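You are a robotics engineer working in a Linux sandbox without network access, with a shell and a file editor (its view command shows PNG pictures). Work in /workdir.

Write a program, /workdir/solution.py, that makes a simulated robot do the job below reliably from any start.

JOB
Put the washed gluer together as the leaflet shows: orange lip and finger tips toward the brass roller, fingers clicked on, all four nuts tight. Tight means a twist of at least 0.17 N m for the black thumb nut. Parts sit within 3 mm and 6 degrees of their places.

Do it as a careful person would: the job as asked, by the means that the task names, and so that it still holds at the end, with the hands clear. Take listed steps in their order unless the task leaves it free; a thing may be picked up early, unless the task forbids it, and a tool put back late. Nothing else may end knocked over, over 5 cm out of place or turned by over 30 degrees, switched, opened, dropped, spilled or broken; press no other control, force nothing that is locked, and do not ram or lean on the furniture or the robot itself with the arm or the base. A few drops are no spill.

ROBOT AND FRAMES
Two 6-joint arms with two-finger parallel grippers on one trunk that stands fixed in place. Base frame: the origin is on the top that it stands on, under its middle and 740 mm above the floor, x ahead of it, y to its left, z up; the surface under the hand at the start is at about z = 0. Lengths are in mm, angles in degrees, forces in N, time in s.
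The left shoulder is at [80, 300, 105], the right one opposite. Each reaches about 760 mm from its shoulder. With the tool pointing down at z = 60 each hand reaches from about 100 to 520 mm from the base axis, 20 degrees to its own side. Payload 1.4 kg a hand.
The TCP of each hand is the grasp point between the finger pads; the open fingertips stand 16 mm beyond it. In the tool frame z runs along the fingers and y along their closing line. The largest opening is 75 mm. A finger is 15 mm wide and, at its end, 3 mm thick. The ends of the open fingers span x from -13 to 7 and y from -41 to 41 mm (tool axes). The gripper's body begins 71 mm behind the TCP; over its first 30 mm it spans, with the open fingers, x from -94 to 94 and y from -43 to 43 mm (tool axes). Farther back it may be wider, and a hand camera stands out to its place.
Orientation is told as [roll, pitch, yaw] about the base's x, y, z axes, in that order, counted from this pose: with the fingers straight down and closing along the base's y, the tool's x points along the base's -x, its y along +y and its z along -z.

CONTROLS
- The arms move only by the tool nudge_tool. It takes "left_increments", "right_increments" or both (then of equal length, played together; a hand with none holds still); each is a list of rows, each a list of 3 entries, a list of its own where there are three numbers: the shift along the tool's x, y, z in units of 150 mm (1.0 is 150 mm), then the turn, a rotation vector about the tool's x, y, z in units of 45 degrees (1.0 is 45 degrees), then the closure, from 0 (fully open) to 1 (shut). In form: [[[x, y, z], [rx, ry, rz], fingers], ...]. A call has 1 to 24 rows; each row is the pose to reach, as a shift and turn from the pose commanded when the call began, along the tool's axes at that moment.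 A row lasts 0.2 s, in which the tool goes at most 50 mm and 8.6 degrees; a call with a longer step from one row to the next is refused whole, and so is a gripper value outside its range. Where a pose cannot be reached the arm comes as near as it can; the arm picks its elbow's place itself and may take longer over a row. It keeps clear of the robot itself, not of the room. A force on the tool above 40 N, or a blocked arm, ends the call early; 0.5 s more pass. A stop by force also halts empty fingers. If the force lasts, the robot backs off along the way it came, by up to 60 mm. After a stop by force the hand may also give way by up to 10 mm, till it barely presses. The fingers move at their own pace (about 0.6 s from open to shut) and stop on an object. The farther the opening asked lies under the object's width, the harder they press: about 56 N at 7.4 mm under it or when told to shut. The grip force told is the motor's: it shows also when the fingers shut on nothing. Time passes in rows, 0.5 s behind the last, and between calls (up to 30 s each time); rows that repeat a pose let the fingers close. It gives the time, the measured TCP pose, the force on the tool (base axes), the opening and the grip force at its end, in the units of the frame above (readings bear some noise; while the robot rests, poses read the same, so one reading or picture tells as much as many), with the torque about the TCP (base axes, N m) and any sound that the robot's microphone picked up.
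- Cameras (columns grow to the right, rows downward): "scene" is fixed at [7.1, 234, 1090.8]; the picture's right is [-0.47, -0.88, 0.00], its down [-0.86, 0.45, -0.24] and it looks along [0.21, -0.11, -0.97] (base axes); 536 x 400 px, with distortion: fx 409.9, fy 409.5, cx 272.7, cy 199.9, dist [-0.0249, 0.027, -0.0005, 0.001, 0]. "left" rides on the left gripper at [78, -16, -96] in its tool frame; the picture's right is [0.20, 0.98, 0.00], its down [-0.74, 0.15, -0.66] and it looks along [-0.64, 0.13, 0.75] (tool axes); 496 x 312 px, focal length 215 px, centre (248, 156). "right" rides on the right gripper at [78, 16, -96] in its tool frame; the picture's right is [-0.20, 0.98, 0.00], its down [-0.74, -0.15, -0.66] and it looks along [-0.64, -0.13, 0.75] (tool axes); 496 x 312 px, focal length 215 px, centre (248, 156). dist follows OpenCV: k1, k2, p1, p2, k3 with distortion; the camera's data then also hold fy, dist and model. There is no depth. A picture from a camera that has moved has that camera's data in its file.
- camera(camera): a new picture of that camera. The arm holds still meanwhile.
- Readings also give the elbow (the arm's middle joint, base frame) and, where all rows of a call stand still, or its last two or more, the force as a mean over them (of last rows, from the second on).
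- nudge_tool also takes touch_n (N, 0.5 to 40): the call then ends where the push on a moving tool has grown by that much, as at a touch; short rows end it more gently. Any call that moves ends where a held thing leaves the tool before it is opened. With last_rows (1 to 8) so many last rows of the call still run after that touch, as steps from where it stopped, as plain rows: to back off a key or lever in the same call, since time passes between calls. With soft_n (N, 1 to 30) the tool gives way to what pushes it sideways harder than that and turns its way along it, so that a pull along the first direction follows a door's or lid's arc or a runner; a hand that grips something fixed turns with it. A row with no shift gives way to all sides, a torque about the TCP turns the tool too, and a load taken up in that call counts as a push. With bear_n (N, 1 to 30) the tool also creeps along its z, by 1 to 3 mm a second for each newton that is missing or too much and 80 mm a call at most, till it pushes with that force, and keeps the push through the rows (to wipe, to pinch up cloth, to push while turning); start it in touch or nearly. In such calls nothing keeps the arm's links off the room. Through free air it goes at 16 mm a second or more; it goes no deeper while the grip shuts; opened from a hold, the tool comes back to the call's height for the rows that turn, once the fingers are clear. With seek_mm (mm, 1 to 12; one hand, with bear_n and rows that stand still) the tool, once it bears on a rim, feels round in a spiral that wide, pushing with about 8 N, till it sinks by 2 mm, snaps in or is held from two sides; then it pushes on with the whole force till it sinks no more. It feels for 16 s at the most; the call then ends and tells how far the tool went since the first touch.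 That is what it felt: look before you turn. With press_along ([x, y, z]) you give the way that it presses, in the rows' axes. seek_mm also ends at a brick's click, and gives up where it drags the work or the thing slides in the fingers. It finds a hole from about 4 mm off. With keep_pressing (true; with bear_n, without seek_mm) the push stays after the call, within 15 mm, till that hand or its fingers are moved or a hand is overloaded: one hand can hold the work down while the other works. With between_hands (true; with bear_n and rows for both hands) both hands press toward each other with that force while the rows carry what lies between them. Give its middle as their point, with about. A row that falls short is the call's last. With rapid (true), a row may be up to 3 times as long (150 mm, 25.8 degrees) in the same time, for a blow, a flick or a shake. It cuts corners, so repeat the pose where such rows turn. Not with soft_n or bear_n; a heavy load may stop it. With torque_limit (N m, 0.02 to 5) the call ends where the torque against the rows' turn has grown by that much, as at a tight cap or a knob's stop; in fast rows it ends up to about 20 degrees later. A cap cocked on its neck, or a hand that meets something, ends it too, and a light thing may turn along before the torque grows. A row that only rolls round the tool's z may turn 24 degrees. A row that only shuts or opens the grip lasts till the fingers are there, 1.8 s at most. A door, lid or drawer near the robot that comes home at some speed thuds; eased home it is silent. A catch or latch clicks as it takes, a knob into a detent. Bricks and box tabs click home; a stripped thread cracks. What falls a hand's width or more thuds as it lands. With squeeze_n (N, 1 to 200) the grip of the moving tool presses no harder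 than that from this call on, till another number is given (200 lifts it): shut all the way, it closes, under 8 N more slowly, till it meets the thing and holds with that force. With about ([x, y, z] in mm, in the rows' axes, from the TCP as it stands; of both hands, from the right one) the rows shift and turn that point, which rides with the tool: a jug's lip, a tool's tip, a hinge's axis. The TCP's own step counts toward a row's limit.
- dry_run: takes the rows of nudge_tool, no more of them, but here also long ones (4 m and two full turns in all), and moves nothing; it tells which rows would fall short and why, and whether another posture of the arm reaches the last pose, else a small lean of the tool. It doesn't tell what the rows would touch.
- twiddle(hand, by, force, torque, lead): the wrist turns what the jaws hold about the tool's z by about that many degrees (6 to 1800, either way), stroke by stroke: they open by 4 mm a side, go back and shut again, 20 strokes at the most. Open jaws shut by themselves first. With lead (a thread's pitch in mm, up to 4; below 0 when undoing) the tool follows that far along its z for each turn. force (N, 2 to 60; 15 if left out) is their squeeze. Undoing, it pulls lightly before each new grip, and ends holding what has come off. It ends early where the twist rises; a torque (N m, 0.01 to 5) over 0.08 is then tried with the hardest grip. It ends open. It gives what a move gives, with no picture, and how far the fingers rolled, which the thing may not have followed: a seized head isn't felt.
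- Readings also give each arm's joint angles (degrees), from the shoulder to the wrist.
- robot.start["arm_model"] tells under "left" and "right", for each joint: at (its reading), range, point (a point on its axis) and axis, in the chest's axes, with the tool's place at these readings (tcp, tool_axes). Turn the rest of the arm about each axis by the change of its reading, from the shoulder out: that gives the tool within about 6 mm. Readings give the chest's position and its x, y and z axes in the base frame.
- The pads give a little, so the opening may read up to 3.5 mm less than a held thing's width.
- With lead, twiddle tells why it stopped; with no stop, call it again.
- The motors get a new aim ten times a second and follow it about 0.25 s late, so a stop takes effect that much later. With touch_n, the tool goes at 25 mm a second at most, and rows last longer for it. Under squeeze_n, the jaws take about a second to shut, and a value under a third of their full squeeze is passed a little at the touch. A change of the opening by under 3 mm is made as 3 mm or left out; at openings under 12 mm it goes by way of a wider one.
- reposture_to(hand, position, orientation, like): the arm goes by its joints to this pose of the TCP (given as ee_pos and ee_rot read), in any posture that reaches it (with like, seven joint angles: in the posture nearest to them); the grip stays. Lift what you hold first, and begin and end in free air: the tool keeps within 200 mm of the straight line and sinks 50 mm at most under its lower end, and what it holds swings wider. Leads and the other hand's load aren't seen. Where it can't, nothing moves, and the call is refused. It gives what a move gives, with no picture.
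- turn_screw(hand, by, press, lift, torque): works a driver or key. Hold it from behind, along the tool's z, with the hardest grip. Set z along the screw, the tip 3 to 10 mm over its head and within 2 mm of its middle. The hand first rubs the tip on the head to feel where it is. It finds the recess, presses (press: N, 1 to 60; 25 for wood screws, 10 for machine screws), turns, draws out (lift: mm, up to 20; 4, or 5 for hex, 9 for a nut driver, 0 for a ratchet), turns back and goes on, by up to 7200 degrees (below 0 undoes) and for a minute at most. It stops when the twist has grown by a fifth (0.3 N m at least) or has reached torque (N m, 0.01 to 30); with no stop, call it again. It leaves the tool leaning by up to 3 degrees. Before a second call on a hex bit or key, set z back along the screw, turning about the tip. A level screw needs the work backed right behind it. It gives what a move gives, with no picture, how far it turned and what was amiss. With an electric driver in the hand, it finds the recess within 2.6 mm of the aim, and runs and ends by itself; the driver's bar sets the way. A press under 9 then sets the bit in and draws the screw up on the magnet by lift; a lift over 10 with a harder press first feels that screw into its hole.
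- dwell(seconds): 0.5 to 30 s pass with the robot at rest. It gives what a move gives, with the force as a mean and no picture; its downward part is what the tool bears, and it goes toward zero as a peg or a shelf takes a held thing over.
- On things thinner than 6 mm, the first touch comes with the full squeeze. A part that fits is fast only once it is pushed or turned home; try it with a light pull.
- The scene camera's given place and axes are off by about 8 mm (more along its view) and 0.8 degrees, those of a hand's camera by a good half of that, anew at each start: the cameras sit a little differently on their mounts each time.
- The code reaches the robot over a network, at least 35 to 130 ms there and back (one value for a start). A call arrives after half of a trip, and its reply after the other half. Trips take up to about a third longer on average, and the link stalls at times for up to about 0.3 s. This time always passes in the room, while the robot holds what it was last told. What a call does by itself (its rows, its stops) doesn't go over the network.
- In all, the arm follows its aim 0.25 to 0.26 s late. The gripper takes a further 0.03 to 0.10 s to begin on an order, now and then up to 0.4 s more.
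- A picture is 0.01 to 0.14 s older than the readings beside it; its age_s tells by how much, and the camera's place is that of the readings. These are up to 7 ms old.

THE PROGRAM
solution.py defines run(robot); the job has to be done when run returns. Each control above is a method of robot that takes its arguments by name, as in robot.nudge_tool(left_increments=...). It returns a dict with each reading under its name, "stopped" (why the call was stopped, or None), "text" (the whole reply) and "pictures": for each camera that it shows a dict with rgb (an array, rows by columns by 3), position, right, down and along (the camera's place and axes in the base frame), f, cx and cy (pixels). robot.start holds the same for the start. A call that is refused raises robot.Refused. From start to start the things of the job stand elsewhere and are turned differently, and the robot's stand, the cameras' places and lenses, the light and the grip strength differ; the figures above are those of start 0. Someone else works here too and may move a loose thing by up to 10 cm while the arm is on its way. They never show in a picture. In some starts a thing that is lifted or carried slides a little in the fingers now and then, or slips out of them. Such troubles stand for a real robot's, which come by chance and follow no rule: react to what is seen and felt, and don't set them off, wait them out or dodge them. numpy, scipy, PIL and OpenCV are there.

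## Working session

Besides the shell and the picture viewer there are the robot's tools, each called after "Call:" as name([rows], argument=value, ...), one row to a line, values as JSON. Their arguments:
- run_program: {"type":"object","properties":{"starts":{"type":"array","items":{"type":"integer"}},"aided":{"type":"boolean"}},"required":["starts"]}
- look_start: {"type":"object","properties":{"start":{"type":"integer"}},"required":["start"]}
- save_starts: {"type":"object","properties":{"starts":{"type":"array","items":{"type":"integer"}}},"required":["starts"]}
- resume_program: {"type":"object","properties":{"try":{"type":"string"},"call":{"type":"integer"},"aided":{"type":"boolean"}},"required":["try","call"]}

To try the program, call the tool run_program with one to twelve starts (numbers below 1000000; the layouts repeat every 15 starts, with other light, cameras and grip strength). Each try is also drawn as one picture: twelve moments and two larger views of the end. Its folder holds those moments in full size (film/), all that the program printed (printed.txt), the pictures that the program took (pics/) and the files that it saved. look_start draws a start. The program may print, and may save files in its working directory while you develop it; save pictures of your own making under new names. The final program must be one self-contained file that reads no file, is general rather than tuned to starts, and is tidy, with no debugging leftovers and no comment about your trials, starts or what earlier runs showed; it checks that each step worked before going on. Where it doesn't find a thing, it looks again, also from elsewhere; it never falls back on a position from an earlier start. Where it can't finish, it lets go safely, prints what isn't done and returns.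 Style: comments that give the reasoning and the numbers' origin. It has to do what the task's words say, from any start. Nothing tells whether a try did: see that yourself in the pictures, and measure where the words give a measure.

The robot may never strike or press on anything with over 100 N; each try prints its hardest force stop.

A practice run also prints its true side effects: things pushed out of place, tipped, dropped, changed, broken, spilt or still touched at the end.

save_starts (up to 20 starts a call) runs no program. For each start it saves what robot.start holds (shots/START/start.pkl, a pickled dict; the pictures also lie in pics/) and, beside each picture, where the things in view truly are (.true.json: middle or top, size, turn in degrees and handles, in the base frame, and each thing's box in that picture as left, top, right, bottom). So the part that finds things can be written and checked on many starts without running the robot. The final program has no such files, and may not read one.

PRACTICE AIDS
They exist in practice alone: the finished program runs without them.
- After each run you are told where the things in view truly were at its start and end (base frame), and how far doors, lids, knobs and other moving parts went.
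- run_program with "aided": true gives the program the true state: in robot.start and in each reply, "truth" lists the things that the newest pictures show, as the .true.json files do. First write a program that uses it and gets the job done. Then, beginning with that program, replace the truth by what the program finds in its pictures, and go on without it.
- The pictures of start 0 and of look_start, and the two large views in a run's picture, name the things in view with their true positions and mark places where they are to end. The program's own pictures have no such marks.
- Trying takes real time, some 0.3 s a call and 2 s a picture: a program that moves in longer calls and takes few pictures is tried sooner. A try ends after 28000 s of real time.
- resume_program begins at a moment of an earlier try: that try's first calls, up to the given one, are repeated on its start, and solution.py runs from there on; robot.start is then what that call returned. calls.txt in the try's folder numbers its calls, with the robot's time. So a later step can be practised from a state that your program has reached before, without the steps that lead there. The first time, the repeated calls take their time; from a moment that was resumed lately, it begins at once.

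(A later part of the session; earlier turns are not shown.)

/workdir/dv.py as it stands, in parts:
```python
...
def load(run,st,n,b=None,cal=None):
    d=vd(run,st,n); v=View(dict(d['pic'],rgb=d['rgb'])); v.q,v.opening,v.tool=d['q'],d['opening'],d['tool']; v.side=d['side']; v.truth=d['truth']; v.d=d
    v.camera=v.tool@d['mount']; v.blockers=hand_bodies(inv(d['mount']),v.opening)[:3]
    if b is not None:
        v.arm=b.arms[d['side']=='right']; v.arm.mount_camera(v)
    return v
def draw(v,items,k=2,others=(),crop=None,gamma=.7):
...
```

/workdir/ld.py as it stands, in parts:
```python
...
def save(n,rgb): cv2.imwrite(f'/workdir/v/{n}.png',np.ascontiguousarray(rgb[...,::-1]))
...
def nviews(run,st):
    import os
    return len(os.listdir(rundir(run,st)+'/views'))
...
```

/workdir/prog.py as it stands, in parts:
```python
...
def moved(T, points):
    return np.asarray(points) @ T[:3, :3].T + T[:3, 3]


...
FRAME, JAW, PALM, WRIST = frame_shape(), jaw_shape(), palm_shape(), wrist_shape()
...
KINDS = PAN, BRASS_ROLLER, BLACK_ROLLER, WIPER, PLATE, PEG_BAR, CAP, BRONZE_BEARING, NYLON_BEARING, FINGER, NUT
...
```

```bash
cd /workdir && cat src/p6_plans.py src/p7_handling.py src/dev.py e2.py dv.py nn.py build.py
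```

```text
# ---------------------------------------------------------------------------------------------
# Choosing grips
# ---------------------------------------------------------------------------------------------

PICK_GAP, RELEASE_GAP = 12.0, 6.0  # by how much the fingers stand wider than the part
HOVER = 45.0  # the fingertips then clear the tallest loose part


class Grip:
    """A way of holding a part: the arm, and the tool's pose in the part's axes."""

    def __init__(self, arm, kind, tips, yaw, lean):
        self.arm, self.kind, self.tips, self.lean, self.key = arm, kind, tips, lean, (arm.side, tips, yaw, lean)
        # A fingertip is 10.8 mm wide, with its middle at (1.6, 0, 16) in the tool's axes.
        corner = 5.4 * abs(np.sin(np.radians(lean)))
        self.tool = shift(*tips) @ tool_pose((0, 0, corner), yaw + 90 * (kind.across == "x"), lean) @ shift(-1.6, 0, -16)

    def cost(self, pose, rise, gap_width, obstacles):
        """How awkward it is to hold the part at this pose and to lift it by `rise`; infinite if it cannot be done."""
        tool = pose @ self.tool
        low = self.arm.joints_for(tool, spare=2.5)
        high = None if low is None else self.arm.joints_for(raised(tool, rise), low, spare=2.5)
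        if high is None:
            return np.inf
        opening = min(OPEN, self.kind.width + gap_width)
        room = min(clearance(hand_bodies(raised(tool, height), opening), obstacles, 6.0)
                   for height in np.linspace(0, rise, 4))
        if room < 0.5:
            return np.inf
        spare = min(self.arm.spare(low), self.arm.spare(high))
        far = norm(tool[:2, 3] - self.arm.foot[:2])  # a stretched arm is softer, a folded one meets its own foot
        off_centre = norm(self.tips[:2]) / 12
        return (self.lean / 25) ** 2 + 4 / spare + 1 / room + (far / 450) ** 4 + (150 / far) ** 4 + off_centre


class Plan:
    """One move of a part: the grip, and where the part is put down (`seated` if that is in the gluer)."""

    def __init__(self, cost, part, grip, target, seated):
        self.cost, self.part, self.grip, self.target, self.seated = cost, part, grip, target, seated


class Planner:
    def __init__(self, bench):
        self.bench = bench

    def grips(self, kind):
        yaws = range(0, 360, 180 if kind.period else 45)
        return [Grip(arm, kind, tips, yaw, lean) for arm in self.bench.arms for tips in kind.tips
                for yaw in yaws for lean in range(-42, 43, 7)]

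    def next_move(self, kind, seat):
        """The best way to get one of the loose parts of a kind to its seat, or else toward it."""
        bench, grips = self.bench, self.grips(kind)
        seats = [bench.frame @ seat @ each for each in kind.turns()]
        obstacles = bench.obstacles()
        endings = {}
        for grip in grips:
            cost, k = min((grip.cost(pose, kind.entry + 14, RELEASE_GAP, obstacles), k) for k, pose in enumerate(seats))
            if cost < np.inf:
                endings[grip] = cost, seats[k]
        starts = [(grip.cost(part.pose, HOVER, PICK_GAP, bench.obstacles([part])), part, grip)
                  for part in bench.parts if part.kind is kind and not part.fitted
                  for grip in grips if grip.key not in part.refused]
        starts = sorted((start for start in starts if start[0] < np.inf), key=lambda start: start[0])
        plans = [Plan(cost + endings[grip][0], part, grip, endings[grip][1], True)
                 for cost, part, grip in starts if grip in endings]
        # From a hand that leans far, the camera sees the seat too flatly: a stop on the way is better.
        upright = [plan for plan in plans if abs(plan.grip.lean) <= 21]
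        if upright:
            return min(upright, key=lambda plan: plan.cost)
        final_grips = sorted(endings, key=lambda grip: endings[grip][0])
        plans += self.relays(starts, [grip for grip in final_grips if abs(grip.lean) <= 21 or not plans][:3])
        if not plans:
            raise Trouble("there is no way to take it there")
        return min(plans, key=lambda plan: (plan.seated, plan.cost))

    def relays(self, starts, final_grips):
        """Moves to spots on the table from which one of the final grips can take the part on."""
        plans = []
        for cost, part, grip in starts[:6] if final_grips else ():
            obstacles = self.bench.obstacles([part])
            for spot in self.free_spots(part, (grip.arm, final_grips[0].arm)):
                for yaw in range(0, 360, 20):
                    pose = spot @ turn(yaw=yaw)
                    total = cost + grip.cost(pose, HOVER, RELEASE_GAP, obstacles)
                    if total < np.inf:
                        total += min(each.cost(pose, HOVER, PICK_GAP, obstacles) for each in final_grips)
                    if total < np.inf:
                        plans.append(Plan(total, part, grip, pose, False))
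                if len(plans) > 8:
                    return plans
        return plans

    def free_spots(self, part, arms):
        """Spots of bare table, the handiest for these arms first."""
        bench, top = self.bench, self.bench.bare
        gone = top.footprint([(each.shape, each.first_pose) for each in bench.parts], 12)
        free = ((cv2.medianBlur(top.bare.astype(np.uint8), 5) | gone) > top.footprint(bench.obstacles([part])))
        room = cv2.distanceTransform(free.astype(np.uint8), cv2.DIST_L2, 5) * top.CELL
        spots = []
        for row, column in np.argwhere(room[::10, ::10] > norm(part.shape.corners[:, :2], axis=1).max() + 8) * 10:
            point = top.CORNER + top.CELL * np.array([row, column])
            far = [norm(point - arm.foot[:2]) for arm in arms]
            if point[0] > 130 and min(far) > 180:
                spots.append((max(far) - 2 * min(room[row, column], 50), shift(*point)))
        return [spot for _, spot in sorted(spots, key=lambda item: item[0])[:12]]
# ---------------------------------------------------------------------------------------------
# Picking up and putting in
# ---------------------------------------------------------------------------------------------

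# Offsets (mm) to try when a part does not go in; the fits leave about 0.5 mm each way.
SEARCH = [(0, 0), (0, 0), (0, 0.8), (0, -0.8), (0.8, 0), (-0.8, 0), (0, 1.6), (0, -1.6), (0.9, 0.9), (-0.9, -0.9),
          (0.9, -0.9), (-0.9, 0.9), (1.6, 0), (-1.6, 0)]


class Handler:
    def __init__(self, bench):
        self.bench = bench

    # Measuring

    def see_frame(self, view, extra=()):
        """The frame's pose in the axes of this picture, in which the arm's remaining errors cancel."""
        bench = self.bench
        others = [(part.shape, part.pose) for part in bench.parts if part.fitted] + list(extra)
        fit = view.fit(FRAME, bench.frame, sigmas(1.5, 0.3), view.tool, others, reaches=(4, 3, 2, 1.5, 1.5))
        note('  frame', fit.share, fit.count, untwist(inv(view.tool) @ fit.pose @ inv(bench.frame) @ view.tool) * U)  # dbg
        return fit.pose if fit.share > 0.5 else bench.frame

    def see_lying(self, view, part, reach):
        """Refines the pose of a loose part."""
        others = self.bench.obstacles([part])
        fit = lying(view, part.kind, [part.pose], reach, reach, others)
        note('  lying', fit.share, fit.likeness, fit.count, untwist(inv(part.pose) @ fit.pose) * U)  # dbg
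        if fit.likeness < 0.5:
            self.bench.lose(part, part.pose)
            raise Trouble("it is not where it was")
        part.pose = fit.pose

    def see_held(self, view, part):
        """Refines a held part's place in the hand. Flat pads leave it free to slide in x and z and to swing about y."""
        expected = view.tool @ part.in_hand
        sigma = sigmas((1.5, 0.3, 1.0), (0.7, 2, 0.7))
        fit = view.fit(part.shape, expected, sigma, view.tool, reaches=(4, 3, 2, 1.5, 1.5))
        note('  held', fit.share, fit.count, untwist(inv(view.tool) @ fit.pose @ inv(part.in_hand)) * U)  # dbg
        part.in_hand = inv(view.tool) @ fit.pose

    # Picking up

    def pick(self, part, grip):
        bench, arm, kind = self.bench, grip.arm, part.kind
        bench.make_room(arm)
        bench.travel(arm, arm.needs(raised(part.pose @ grip.tool, HOVER)))
        arm.set_grip(kind.width + PICK_GAP)
        self.see_lying(arm.picture(), part, 7)
        arm.go(raised(part.pose @ grip.tool, 6))
        self.see_lying(arm.picture(), part, 3)
        arm.straight(part.pose @ grip.tool, step=3)
        note('  at grasp', arm.lag)  # dbg
        arm.set_grip(0)
        note('  closed', arm.opening, arm.lag, DEV['reply'][arm.side + '_finger_force'])  # dbg
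        if not kind.width - 4 < arm.opening < kind.width + 3:
            raise Trouble("the fingers did not get hold of it")
        # The pads centre the part and square it up.
        slack = untwist(inv(arm.pose) @ part.pose @ grip.tool)
        part.in_hand = twist(slack * [1, 0, 1, 0, 1, 0]) @ inv(grip.tool)
        arm.held, part.pose = part, None
        arm.weight, arm.load_point = kind.weight, moved(part.in_hand, part.shape.centre)
        arm.go(raised(arm.pose_at(arm.goal), HOVER), tolerance=1.2)
        note('  lifted', arm.weight, arm.opening)  # dbg
        self.see_held(arm.picture(), part)

    # Putting down

    def let_go(self, arm, pose, rise):
        part = arm.held
        arm.goal, arm.weight, arm.trim = arm.q, 0.0, np.zeros(6)
        arm.send([arm.aim_for(arm.goal)] * 2)
        arm.set_grip(part.kind.width + RELEASE_GAP)
        arm.held, part.pose, arm.load_point = None, pose, np.zeros(3)
        note('  released', arm.lag)  # dbg
        arm.straight(raised(arm.pose_at(arm.goal), rise), step=8)

    def put_down(self, arm, pose):
        part = arm.held
        self.bench.travel(arm, arm.needs(raised(pose, HOVER) @ inv(part.in_hand)))
        self.see_held(arm.picture(), part)
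        arm.go(raised(pose, 8) @ inv(part.in_hand))
        arm.straight(raised(pose, -3) @ inv(part.in_hand), step=3)
        note('  down', arm.lag)  # dbg
        self.let_go(arm, shift(*(arm.pose @ part.in_hand)[:2, 3]) @ turn(yaw=yaw_of(pose)), HOVER)

    def line_up(self, arm, seat, height):
        """Brings the held part over its seat (frame's axes), and gives the seat's pose as this arm sees it."""
        part, target = arm.held, self.bench.frame @ seat
        for _ in range(3):
            arm.go(raised(target, height) @ inv(part.in_hand), tolerance=1.2)
            view = arm.picture()
            self.see_held(view, part)
            held = view.tool @ part.in_hand
            target = self.see_frame(view, [(part.shape, held)]) @ seat
            distance, angle = gap(raised(target, height), held)
            note('  line up', untwist(inv(raised(target, height)) @ held) * U)  # dbg
            if distance < 3 and angle < 1.5:
                break
        return target

    def height_over(self, arm, target):
        return (inv(target) @ arm.pose @ arm.held.in_hand)[2, 3]

    def sink(self, arm, target):
        """Lowers the held part onto its seat with a few newtons, shaking it where it is held up."""
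        stalls, height = 0, self.height_over(arm, target)
        log = []  # dbg
        while stalls < 3 and height > 1.0:
            # The arm yields 2 mm to a newton, so 9 mm of lead press with 4.5 N at most.
            goal = max(height - 9, -3)
            arm.straight(raised(target, goal) @ inv(arm.held.in_hand), step=3, push=1.5 * stalls, shake=stalls > 0)
            before, height = height, self.height_over(arm, target)
            stalls = 0 if height < before - 5 else stalls + 1
            log.append('%.1f,%.1f,%.1f' % tuple(untwist(inv(target) @ arm.pose @ arm.held.in_hand)[:3]))  # dbg
        note('  sink', *log)  # dbg
        return height <= 1.0

    def insert(self, arm, seat):
        part, entry = arm.held, arm.held.kind.entry
        self.bench.travel(arm, arm.needs(raised(self.bench.frame @ seat, entry + 14) @ inv(part.in_hand)))
        self.line_up(arm, seat, entry + 14)
        for dx, dy in SEARCH:
            target = shift(dx, dy) @ self.line_up(arm, seat, entry + 5)
            arm.go(raised(target, entry + 4) @ inv(part.in_hand), tolerance=0.5)
            if self.sink(arm, target):
                view = arm.picture()
                self.see_held(view, part)
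                held = view.tool @ part.in_hand
                target = self.see_frame(view, [(part.shape, held)]) @ seat
                note('  bottom', untwist(inv(target) @ held) * U)  # dbg
                return target
        raise Trouble("it does not go in")

    def check_seated(self, arm, part, seat):
        view = arm.picture()
        target = self.see_frame(view, [(part.shape, part.pose)]) @ seat
        others = [(FRAME, target @ inv(seat))] + [(each.shape, each.pose) for each in self.bench.parts if each.fitted and each is not part]
        fit = view.fit(part.shape, target, sigmas(2, 2), others=others, reaches=(4, 3, 2, 1.5, 1.5))
        note('  seated', fit.share, fit.count, untwist(inv(target) @ fit.pose) * U)  # dbg

    def recover(self):
        """Takes note of a part that has slipped out of a hand."""
        for arm in self.bench.arms:
            part = arm.held
            if part:
                arm.set_grip(arm.grip)
                if "left the tool" in arm.stop or abs(arm.opening - part.kind.width) > 4:
                    self.bench.lose(part, arm.pose @ part.in_hand)
                    arm.held, arm.weight, arm.trim, arm.load_point = None, 0.0, np.zeros(6), np.zeros(3)
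            arm.stop = ""
import os, pickle, time, sys
np.set_printoptions(precision=2, suppress=True, linewidth=200)
cv2.setNumThreads(1)
U = np.array([1, 1, 1, 57.2958, 57.2958, 57.2958])
DEV = dict(n=0, robot=None, calls=0, t0=time.time(), live=False, truth=None, clock=0)
def note(*a):
    if not DEV['live']: return
    s = ' '.join(f'{x:.2f}' if isinstance(x, (float, np.floating)) else str(x) for x in a)
    with open('notes.txt', 'a') as f: f.write(f"[{DEV['calls']} p{DEV['n']-1}] {s}\n")
def keep(arm, view):
    if not DEV['live']: return
    os.makedirs('views', exist_ok=True)
    d = dict(side=arm.side, q=view.q, opening=view.opening, tool=view.tool, mount=arm.mount, errors=arm.errors, truth=DEV['truth'], pic={k: v for k, v in DEV['pic'].items() if k != 'rgb'},
             png=cv2.imencode('.png', view.rgb)[1], world=DEV['world']() if 'world' in DEV else None)
    pickle.dump(d, open(f"views/{DEV['n']:03d}.pkl", 'wb')); DEV['n'] += 1
class Spy:
    def __init__(s, r): s.r = r; s.start = r.start; s.Refused = r.Refused; DEV['live'] = True
    def __getattr__(s, name):
        def call(**k):
            DEV['calls'] += 1
            r = getattr(s.r, name)(**k)
            if name == 'camera': DEV['truth'] = r.get('truth'); DEV['pic'] = r['pictures'][k['camera']]
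            else:
                DEV['clock'] = r.get('clock', DEV['clock']); DEV['reply'] = r
                for l in r['text'].split('\n'):
                    if any(w in l for w in ('sound', 'heard', 'click', 'thud', 'crack', 'microphone')): note('SOUND', l)
            return r
        return call
def guarded(f):
    def run(robot):
        import traceback
        try: f(Spy(robot))
        except Exception: note('CRASH', traceback.format_exc()); print('CRASH', traceback.format_exc().splitlines()[-1])
        note('cpu', time.process_time(), 'real', time.time() - DEV['t0'], 'clock', DEV['clock'])
    return run
@guarded
def run(robot):
    b = Bench(robot); h = Handler(b); pl = Planner(b)
    DEV['world'] = lambda: dict(frame=b.frame, parts=[(p.kind.name, p.pose, p.in_hand, p.fitted) for p in b.parts], leaflet=[p for _, p in b.leaflet])
    b.begin()
    for k in PAN,BRONZE_BEARING,BRASS_ROLLER,WIPER,PEG_BAR,FINGER,NYLON_BEARING,BLACK_ROLLER,CAP,PLATE:
        for seat in k.seats:
            for i in range(6):
              try:
                if b.missing(k): b.look_round(k, b.last_seen.get(k, b.frame[:3, 3]))
                p = pl.next_move(k, seat); arm = p.grip.arm
                note('==', k.name, p.grip.key, p.seated, untwist(p.target)*U)
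                h.pick(p.part, p.grip)
                if not p.seated:
                    h.put_down(arm, p.target); continue
                s = inv(b.frame) @ p.target
                t = h.insert(arm, s)
                if k is FINGER:
                    for f in (5, 10, 15, 20, 25, 15, 0):
                        arm.follow([arm.goal]*2, push=f); note('  push', f, untwist(inv(t) @ arm.pose @ arm.held.in_hand) * U, DEV['reply'][arm.side+'_wrist_force'])
                h.let_go(arm, p.target, k.entry + 14); p.part.fitted = True
                h.check_seated(arm, p.part, s)
                break
              except Trouble as e:
                note('TROUBLE', e); h.recover()
                if any(a.held for a in b.arms): raise
            else: raise Trouble('gave up')
    for a in b.arms: b.park(a)
from prog import *
import ld, time, pickle
from ld import grid as tiles, save, vd, nviews, small
def bench(st):
    class R: start=ld.start(st%15)
    return Bench(R)
def load(run,st,n,b=None,cal=None):
    d=vd(run,st,n); v=View(dict(d['pic'],rgb=d['rgb'])); v.q,v.opening,v.tool=d['q'],d['opening'],d['tool']; v.side=d['side']; v.truth=d['truth']; v.d=d
    v.camera=v.tool@d['mount']; v.blockers=hand_bodies(inv(d['mount']),v.opening)[:3]
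    if b is not None:
        v.arm=b.arms[d['side']=='right']; v.arm.mount_camera(v)
    return v
def draw(v,items,k=2,others=(),crop=None,gamma=.7):
    im=cv2.resize(ld.gam(v.rgb,gamma),None,fx=k,fy=k,interpolation=cv2.INTER_CUBIC); cols=[(255,255,0),(255,0,255),(0,255,255),(255,0,0),(255,255,255)]; pts=[]
    for i,(s,p) in enumerate(items):
        rows=v.visible_edges(s,p,[o for o in others if o[1] is not p])
        uv=(v.project_edges(rows,p)[1]+.5)*k if len(rows) else []
        for x,y in uv: im[int(y),int(x)]=cols[i%5]; pts.append((x,y))
    if crop is not None:
        c=(v.pixels(moved(inv(v.camera),np.array([crop[0]],float)))[0]*k).astype(int); w,h=crop[1]*k//2,crop[2]*k//2
        im=np.pad(im,((2000,2000),(2000,2000),(0,0)))[2000+c[1]-h:2000+c[1]+h,2000+c[0]-w:2000+c[0]+w]
    return np.ascontiguousarray(im[::-1,::-1])
def calibrated(run,st):
    b=bench(st); c=pickle.load(open(ld.rundir(run,st)+'/cal.pkl','rb')); b.frame=c['frame']
    for a,e,m in zip(b.arms,c['errors'],c['mounts']): a.set_errors(e); a.mount=m
    return b
def all_truth(run,st):
    T={}
    for n in range(nviews(run,st)):
        for t in vd(run,st,n)['truth'] or []: T[t['name'],tuple(t['centre'])]=t
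    return list(T.values())
def stocked(run,st):
    b=calibrated(run,st); V=[load(run,st,n,b) for n in range(nviews(run,st))]; V=[v for v in V if v.opening>70]
    L,P=pickle.load(open(ld.rundir(run,st)+'/found.pkl','rb')); K={k.name:k for k in KINDS}
    if run==12:
        for v in V: v.camera=raised(v.camera,2.1)
        for a in b.arms:
            e=a.errors.copy(); e[14]+=2.1; a.set_errors(e)
    b.leaflet=[(LEAFLET,l) for l in L]; b.parts=[Part(K[n],p) for n,p in P]; b.bare=Overhead(V,0)
    b.fixtures += [(CRADLE, part.pose) for part in b.parts if part.kind in (BRASS_ROLLER, BLACK_ROLLER)]
    return b
"""compact notes: nt.py run start [regex] [from-regex]"""
import sys,re,ld
t=open(ld.rundir(int(sys.argv[1]),int(sys.argv[2]))+'/notes.txt').read()
pat=sys.argv[3] if len(sys.argv)>3 else '==|TROUBLE|CRASH|sink|seated|SOUND|STOP|lifted|push|stock|cpu'
t=t[re.search(sys.argv[4] if len(sys.argv)>4 else '==',t).start():]
if len(sys.argv)>5: t=t[:re.search(sys.argv[5],t).start()]
for l in t.split('\n'):
    if re.search(pat,l):
        l=re.sub(r'-?\d+\.\d+',lambda m:('%.1f'%float(m[0])).replace('-0.0','0').replace('.0',''),l) if 'share' not in pat else l
        if '==' not in l and 'TROUBLE' not in l: l=re.sub(r'^\[\d+ (p\d+)\]',r'\1',l)
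        print(re.sub(r' +',' ',l).replace('[ ','[')[:170])
import glob,sys,re
src='\n\n'.join(open(f).read() for f in sorted(glob.glob('/workdir/src/p*.py')))
if 'final' in sys.argv:
    open('/workdir/solution.py','w').write(''.join(l for l in src.splitlines(True) if not l.rstrip().endswith('# dbg')))
else:
    dev=src+'\n\n'+open('/workdir/src/dev.py').read()
    open('/workdir/prog.py','w').write(dev)
    extra=[a for a in sys.argv[1:] if a.endswith('.py')]
    open('/workdir/solution.py','w').write(dev+''.join('\n'+open(a).read() for a in extra))
```

```bash
cd /workdir && cat ld.py | head -60; python3 nn.py 17 19 '.' '== peg bar' | head -70
```

```text
import pickle, json, numpy as np, cv2
def start(i): return pickle.load(open(f'/workdir/shots/{i}/start.pkl','rb'))
def truth(i):
    T={}
    out=[]
    for c in ('scene','left','right'):
        for t in json.load(open(f'/workdir/shots/{i}/pics/000_{c}.true.json'))['things']:
            k=(t['name'],tuple(t['centre']))
            if k not in T: T[k]=1; out.append(t)
    return out
def save(n,rgb): cv2.imwrite(f'/workdir/v/{n}.png',np.ascontiguousarray(rgb[...,::-1]))
def log(run):
    import glob
    return pickle.load(open(glob.glob(f'/workdir/runs/{run:03d}_*/log.pkl')[0],'rb'))
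def up(im,k,rot=True):
    im=cv2.resize(im,None,fx=k,fy=k,interpolation=cv2.INTER_CUBIC)
    return np.ascontiguousarray(im[::-1,::-1]) if rot else im
def grid(ims,n):
    ims=list(ims); h=max(i.shape[0] for i in ims); w=max(i.shape[1] for i in ims)
    ims=[np.pad(i,((0,h-i.shape[0]),(0,w-i.shape[1]),(0,0))) for i in ims]
    while len(ims)%n: ims.append(ims[0]*0)
    return np.vstack([np.hstack(ims[k:k+n]) for k in range(0,len(ims),n)])
def gam(im,g=0.7): return (255*(im/255.)**g).astype('uint8')
def logs(run,st): return pickle.load(open(f'/workdir/runs/{run:03d}_start{st}/log.pkl','rb'))
def rundir(run,st=None):
    import glob
    return sorted(glob.glob(f'/workdir/runs/{run:03d}_start{"*" if st is None else st}'))[0]
def vd(run,st,n):
    d=pickle.load(open(f'{rundir(run,st)}/views/{n:03d}.pkl','rb')); d['rgb']=cv2.imdecode(d['png'],1); return d
def nviews(run,st):
    import os
    return len(os.listdir(rundir(run,st)+'/views'))
def small(im,k): return np.ascontiguousarray(cv2.resize(im,None,fx=k,fy=k,interpolation=cv2.INTER_AREA)[::-1,::-1])
== peg bar ('right', (0, 0, 3), 0, 21) True [400.2 62.4 40.8 0. 0. 0.5]
p78 lying 0.9 0.9 244 [2.6 1.9 -0.5 0.1 0 -0.2]
p78 go 0 [-0.1 0.3 0.8] 0 [0 -0. 0 0 0 0]
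p79 lying 0.9 0.9 259 [0.8 -0.8 -0.2 0.2 0 0]
p79 at grasp [0.2 0.2 2.3]
p79 closed 15.6 [0.1 -0.5 1.6 ] 50.7
p79 go 1 [0.6 -0.5 -0.3 ] 1.7 [0.1 -0.1 0.1 -0.1 -0.1 0]
p79 lifted 1.7 15.6
p80 held 0.7 198 [-0.7 -0.1 1. -0.3 -1.2 -0.5]
p80 go 3 [-0.1 0.8 -0.6] 1.8 [0.1 -0.1 0.3 -0.2 0 0]
p81 held 0.7 197 [0.7 0.2 -0.8 0 0.6 -0.2]
p81 frame 0.6 210 [-0.6 0.2 0.9 0.4 -0.1 0]
p81 line up [-0.4 -1.3 0.5 -0.5 0.3 0.3]
p81 go 2 [0.5 -0.2 0.3] 1.2 [0 -0.1 0.2 -0.1 0 -0.1]
p82 held 0.8 197 [0.2 0.1 -0.5 0.2 0.4 0.1]
p82 frame 0.5 183 [-0.4 0.1 1.3 -0.2 -0.2 0.3]
p82 line up [0.5 -0.7 0.6 -0.5 -0.1 -0.3]
p82 go 4 [-0.7 -0.3 1] 1.1 [0 0 0.1 -0.2 0 -0.1]
p82 sink -0.5,0.5,17.3 0.1,0.5,12.7 0.6,1.1,9.6
p82 go 0 [-0.1 -0.7 0.9] 1.2 [0.1 0 0.2 -0.2 -0. -0.1]
p83 held 0.5 197 [-0.4 0 0.1 -0.3 0.2 -0.7]
p83 frame 0.5 183 [-0.2 -0.2 0.1 0 -0.1 0.1]
p83 line up [-0.2 -0.4 0.9 -0.3 0.2 0.7]
p83 go 4 [-0.5 0.4 -0.5] 1.6 [0.1 -0.1 0.3 -0.3 0.1 0]
p83 sink -0.3,0.6,10.9 -0.4,1.1,10.2 -0.3,1.9,9.4 -0.2,2.9,7.4
p83 go 2 [-0.5 -0.9 -1.3] 1 [0 -0.1 0.2 -0.1 0.1 0]
p84 held 0.6 200 [0.1 0 -0.7 0.1 0.5 0]
p84 frame 0.6 183 [-0.2 -0.4 0.6 -0.1 -0.2 0.3]
p84 line up [-0.8 -2 -0.4 -0.9 0 0.4]
p84 go 4 [-1.6 0.4 -1.4] 1.2 [0.1 -0.1 0.3 -0.2 0 0]
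p84 sink -1.4,0.8,11.5 -1,0.9,12 -0.7,1.9,9.1 -0.6,1.7,8
p84 go 4 [0.3 -1.3 -1] 1.3 [0.1 -0.1 0 0 0.1 0]
p85 held 0.6 200 [-0.1 -0.1 -0.2 0.2 0.6 0.1]
p85 frame 0.4 188 [-0.3 -0.3 0.5 -0.1 -0.3 0.3]
p85 line up [0.4 -1.5 -0.8 -0.8 0.1 -0.1]
p85 go 4 [-0.5 -1 -0.2] 1.2 [0.1 -0.1 0.3 -0.2 0 -0.1]
p85 sink -0.6,-0.6,14.6 -0.8,-0.2,15.1 -0.1,-0.1,12.5 0.2,0.2,11.9
p85 go 3 [-0.8 -0.1 -1.6] 1 [0.1 0 0.1 -0.3 0 0]
p86 held 0.5 200 [0.3 0.1 0.4 -0.2 0.1 0]
p86 frame 0.6 184 [-0.4 -0.3 0.4 0 -0.2 0.1]
p86 line up [-1.2 -0.9 -1.8 -0.3 0.3 0.5]
p86 go 4 [-0.7 -0.3 0.4] 1.4 [-0. 0.1 -0.1 -0.2 0.1 0.1]
p86 sink -0.9,0.4,13.2 -0.6,0.9,13 -0.5,2.1,10 -1.1,3.3,6.6
p86 go 1 [-0.3 1 -1] 1.3 [0 0.1 -0.1 -0.2 0.1 0]
p87 held 0.6 200 [0.4 0.1 0.2 -0.1 1 0.3 ]
p87 frame 0.5 188 [0 -0.2 0.2 0 -0.2 0.2]
p87 line up [-0.6 0.1 -1.2 -1.2 0.2 -0.2]
p87 go 4 [-0.8 0.2 -1.3 ] 1.5 [0.1 0 0 0 0 0]
p87 sink 0.2,1,18.1 -0.2,0.3,15.6 0.1,-0.2,11.8
p87 go 0 [-0.5 0.6 0.4] 1.5 [0.1 0 0 0 0 0]
p88 held 0.6 200 [-0.1 0.2 -0.4 -0.4 -0.1 -0.3]
p88 frame 0.5 189 [-0.2 -0.4 0.6 -0.2 -0.1 0.3]
p88 line up [-0.8 0.5 0.7 0.2 0.3 0.5 ]
p88 go 4 [-0.4 -0.6 -1.2] 1.5 [0 -0. 0.1 -0.2 0.1 0.1 ]
p88 sink -0.6,0.3,11.9 -0.5,0.7,10.6 -1.2,0.8,9.9 -0.7,0.6,10.1
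p88 go 0 [-0.7 -0.3 1.4] 1.4 [0 0 0.1 -0.2 0.1 0.1]
p89 held 0.6 197 [0.2 0.1 0 -0.2 0.1 -0.2]
p89 frame 0.4 184 [-0.4 0.4 1.4 -0.4 -0.1 0.1 ]
p89 line up [-0.9 -0.5 1.3 -0.1 0.1 0.2]
p89 go 4 [-0.9 0.8 -2.4] 1.6 [-0. 0.1 0 -0.3 0.3 0.1]
p89 sink -0.7,1.1,12.8 -0.7,1.3,12.8 -0.9,1.1,12.3 -1,1.5,11.1
p89 go 2 [-0.8 -0.4 -0.6] 1.8 [0 0.1 0 -0.4 0.3 0.1]
p90 held 0.6 200 [0 0.1 -0.5 -0.1 0.9 -0.2]
p90 frame 0.4 190 [0.3 0.2 0.4 -0.3 0.2 0.1]
p90 line up [-1. -0.9 -0.2 -0.9 0.4 0.2]
p90 go 4 [-1.1 0.4 -0.1] 1.9 [-0.1 0.1 0.2 -0.7 0.6 0.3]
p90 sink -1.7,0.1,12.8 -1.4,0.4,10.8 -1.5,0,10.4 -1.3,0,9.8
p90 go 3 [-0.6 0.3 -2.2] 2 [-0.1 0.1 0.1 -0.7 0.7 0.3]
p91 held 0.6 203 [-0.1 -0.1 0.1 -0.1 0.2 -0.2]
p91 frame 0.4 190 [-0.3 0.1 0.7 -0.2 0 0.1]
```

View /workdir/start0/pics/000_scene.png

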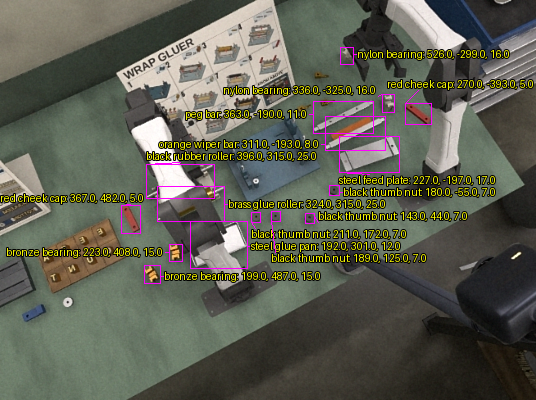

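```bash
cd /workdir && export OMP_NUM_THREADS=1 OPENBLAS_NUM_THREADS=1 && cat >> dv.py <<'EOF'
KN={k.name:k for k in KINDS}
def scene(v):
    w=v.d['world']; items=[(FRAME,w['frame'])]; held=None
    for n,p,ih,f in w['parts']:
        if p is None: held=(KN[n].shape,v.tool@ih)
        elif f: items.append((KN[n].shape,p))
    return items,held
EOF
cat > t17.py <<'EOF'
from dv import *
import sys
run,st=int(sys.argv[1]),int(sys.argv[2]); ims=[]
for n in map(int,sys.argv[3:]):
    v=load(run,st,n); items,held=scene(v)
    ims.append(draw(v,[],k=2,gamma=.6))
    al=items+([held] if held else [])
    ims.append(draw(v,al,k=2,others=al,gamma=.6))
save('a',tiles(ims,2))
EOF
python3 t17.py 17 19 82 86
```

```text
(no output)
```

View /workdir/v/a.png

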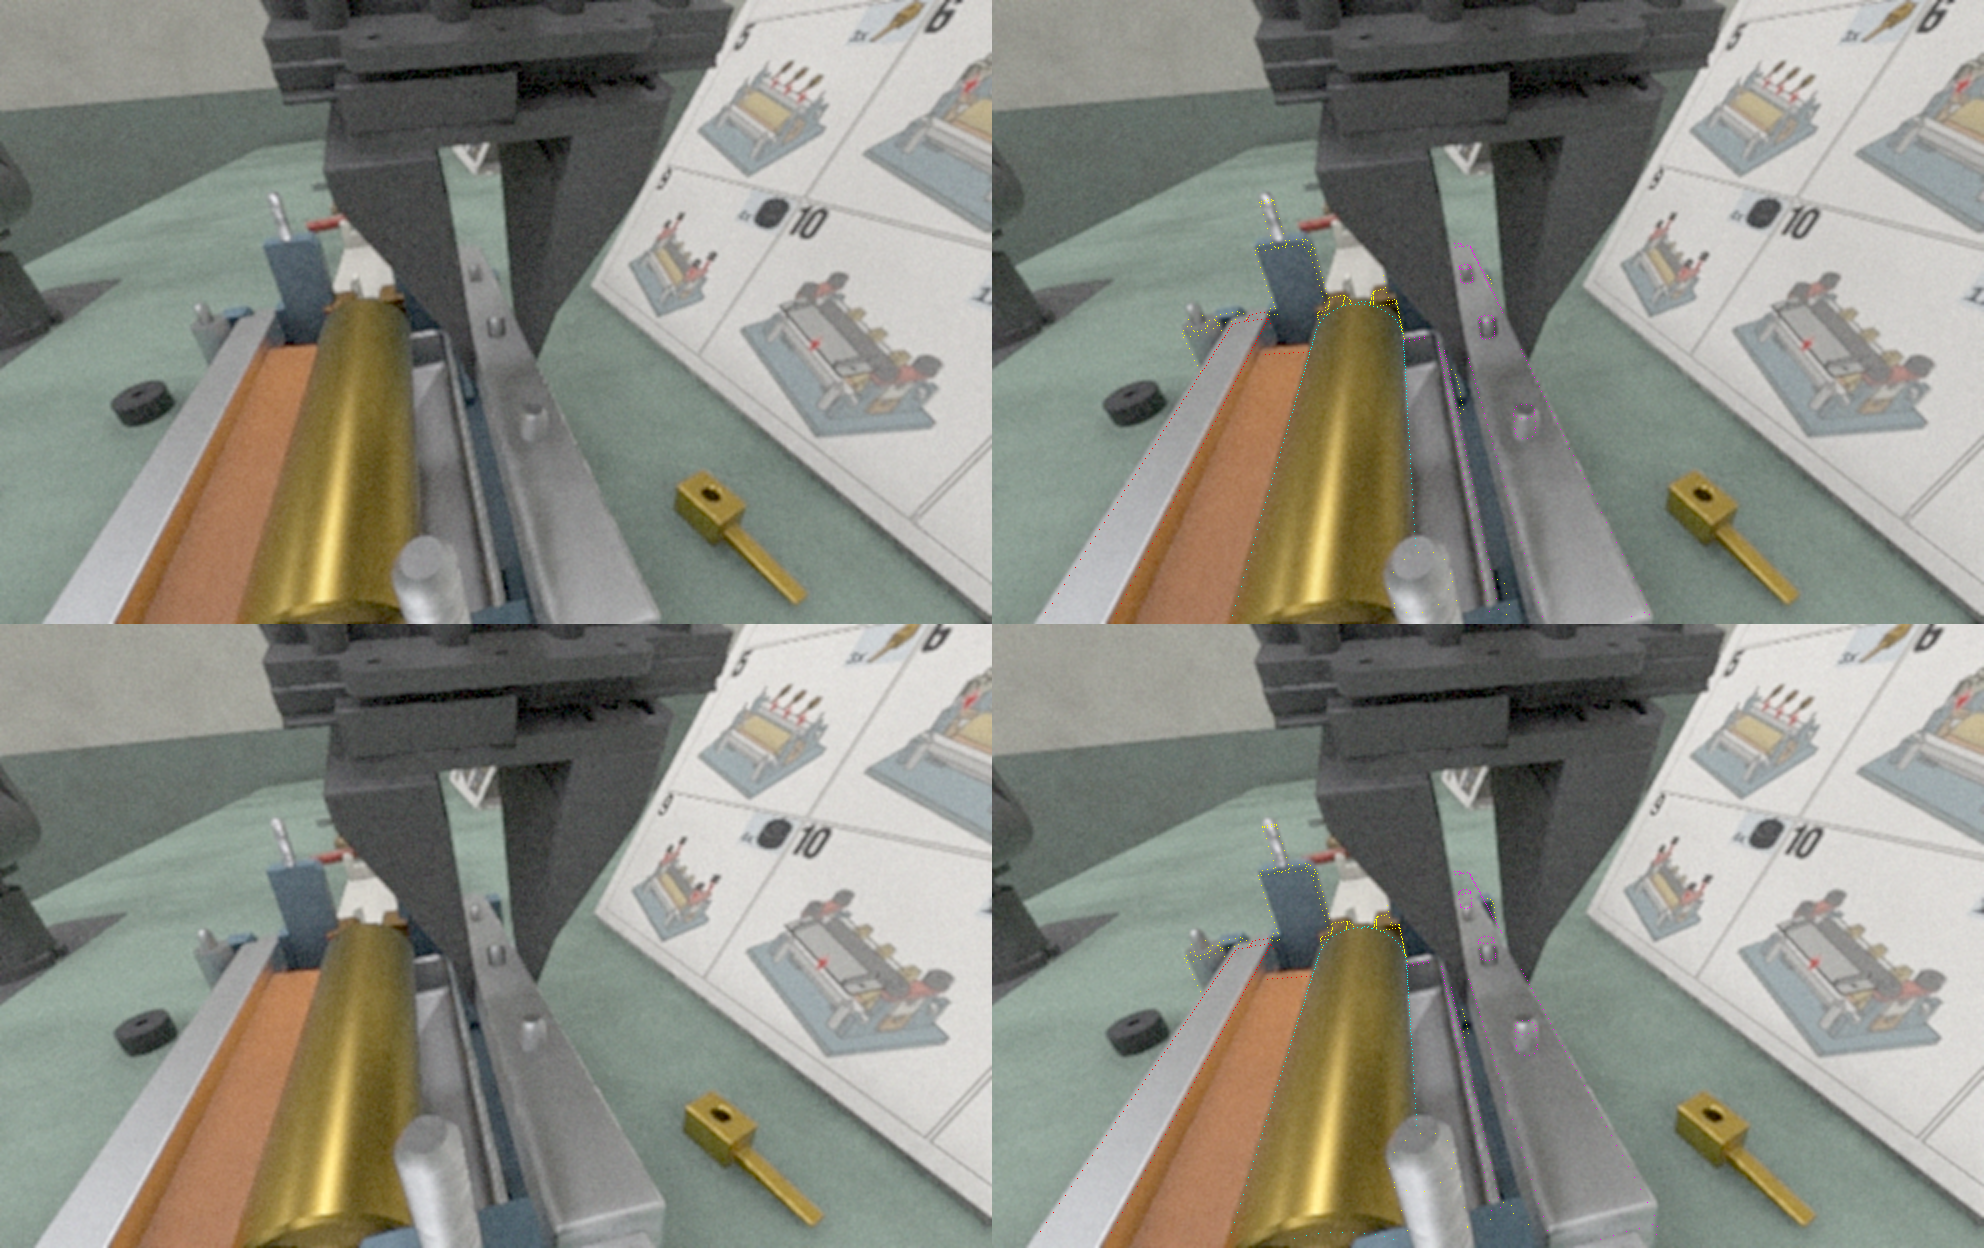

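```bash
cd /workdir && export OMP_NUM_THREADS=1 OPENBLAS_NUM_THREADS=1 && python3 nn.py 17 17 '==|held|sink|line up|frame|TROUBLE' '== brass finger' | head -24; python3 -c "import ld; print(ld.nviews(17,17))"
```

```text
== brass finger ('right', (0, 0, 3), 0, 14) True [402.6 12.8 56.8 0. 0. -0.9]
p89 held 0.9 128 [-0.3 -0.2 0.5 0.4 -2.1 0.3]
p90 held 0.8 128 [0.1 0 0.3 0.1 -0.5 -0.5]
p90 frame 0.7 218 [-0.3 -0.1 -1 0.1 0 0]
p90 line up [0.2 0.8 0 -0.2 -0.5 0.4]
p91 held 0.8 128 [0.2 -0.1 -0.1 0.2 -0.7 0.1 ]
p91 frame 0.7 212 [-0.2 0.1 -1 0.1 0 0]
p91 line up [0.2 -1 -2.2 -0.2 -0.6 -0.3]
p91 sink -0.8,-0.2,5 -0.8,-0.1,4.6 0.4,-1.3,4.1 -0.3,-0.6,3.9
p92 held 0.9 128 [-0.2 0 0.2 0.1 -0.1 0]
p92 frame 0.8 215 [0.1 -0.1 -0.9 0.1 0. 0]
p92 line up [-0.1 -0.9 0.1 0.2 -0.3 -0.1]
p92 sink 1.1,-0.7,5.1 1.3,-0.6,4 1.5,-0.8,3.5
p93 held 0.9 128 [-0.1 -0.1 0.2 0 -0.1 0]
p93 frame 0.7 215 [-0.3 -0.2 -0.9 0 0.1 0.1]
p93 line up [0.3 0.6 -0.8 0.1 -0.2 0.1]
p93 sink 0.1,-0.1,4.8 0.3,-0.2,4.3 0.5,0,4 1.2,-0.3,3.9
p94 held 0.9 128 [0.1 0 -0.1 -0.1 -0.2 -0.2]
p94 frame 0.5 217 [-0.6 -0.5 0 0.1 -0.1 0.1]
p94 line up [-1 -0.2 -2.2 0 0 0.1]
p94 sink 0.7,0.4,6 1.6,-0.4,5.3 0.6,0.5,5.3 1.2,0,4.6
p95 held 0.8 128 [0.1 0 -0.2 0.1 0.3 0.1 ]
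p95 frame 0.8 213 [-0.2 0.1 -1.1 0.2 0 0.1]
p95 line up [-0.7 0.2 -2.5 -0.2 0.6 -0.1]
107
```

```bash
cd /workdir && export OMP_NUM_THREADS=1 OPENBLAS_NUM_THREADS=1 && cat > t17.py <<'EOF'
from dv import *
import sys
run,st=int(sys.argv[1]),int(sys.argv[2]); ims=[]
k=int(os.environ.get('K',2)); w,h=map(int,os.environ.get('WH','496,312').split(','))
for n in map(int,sys.argv[3:]):
    v=load(run,st,n); items,held=scene(v)
    crop=None if w==496 else (moved(v.tool,(0,0,20)),w,h)
    if not os.environ.get('ONLY')=='fit': ims.append(draw(v,[],k=k,gamma=.6,crop=crop))
    al=items+([held] if held else [])
    if not os.environ.get('ONLY')=='raw': ims.append(draw(v,al,k=k,others=al,gamma=.6,crop=crop))
save('a',tiles(ims,int(os.environ.get('C',2))))
EOF
K=3 WH=260,170 python3 t17.py 17 17 90 92
```

```text
(no output)
```

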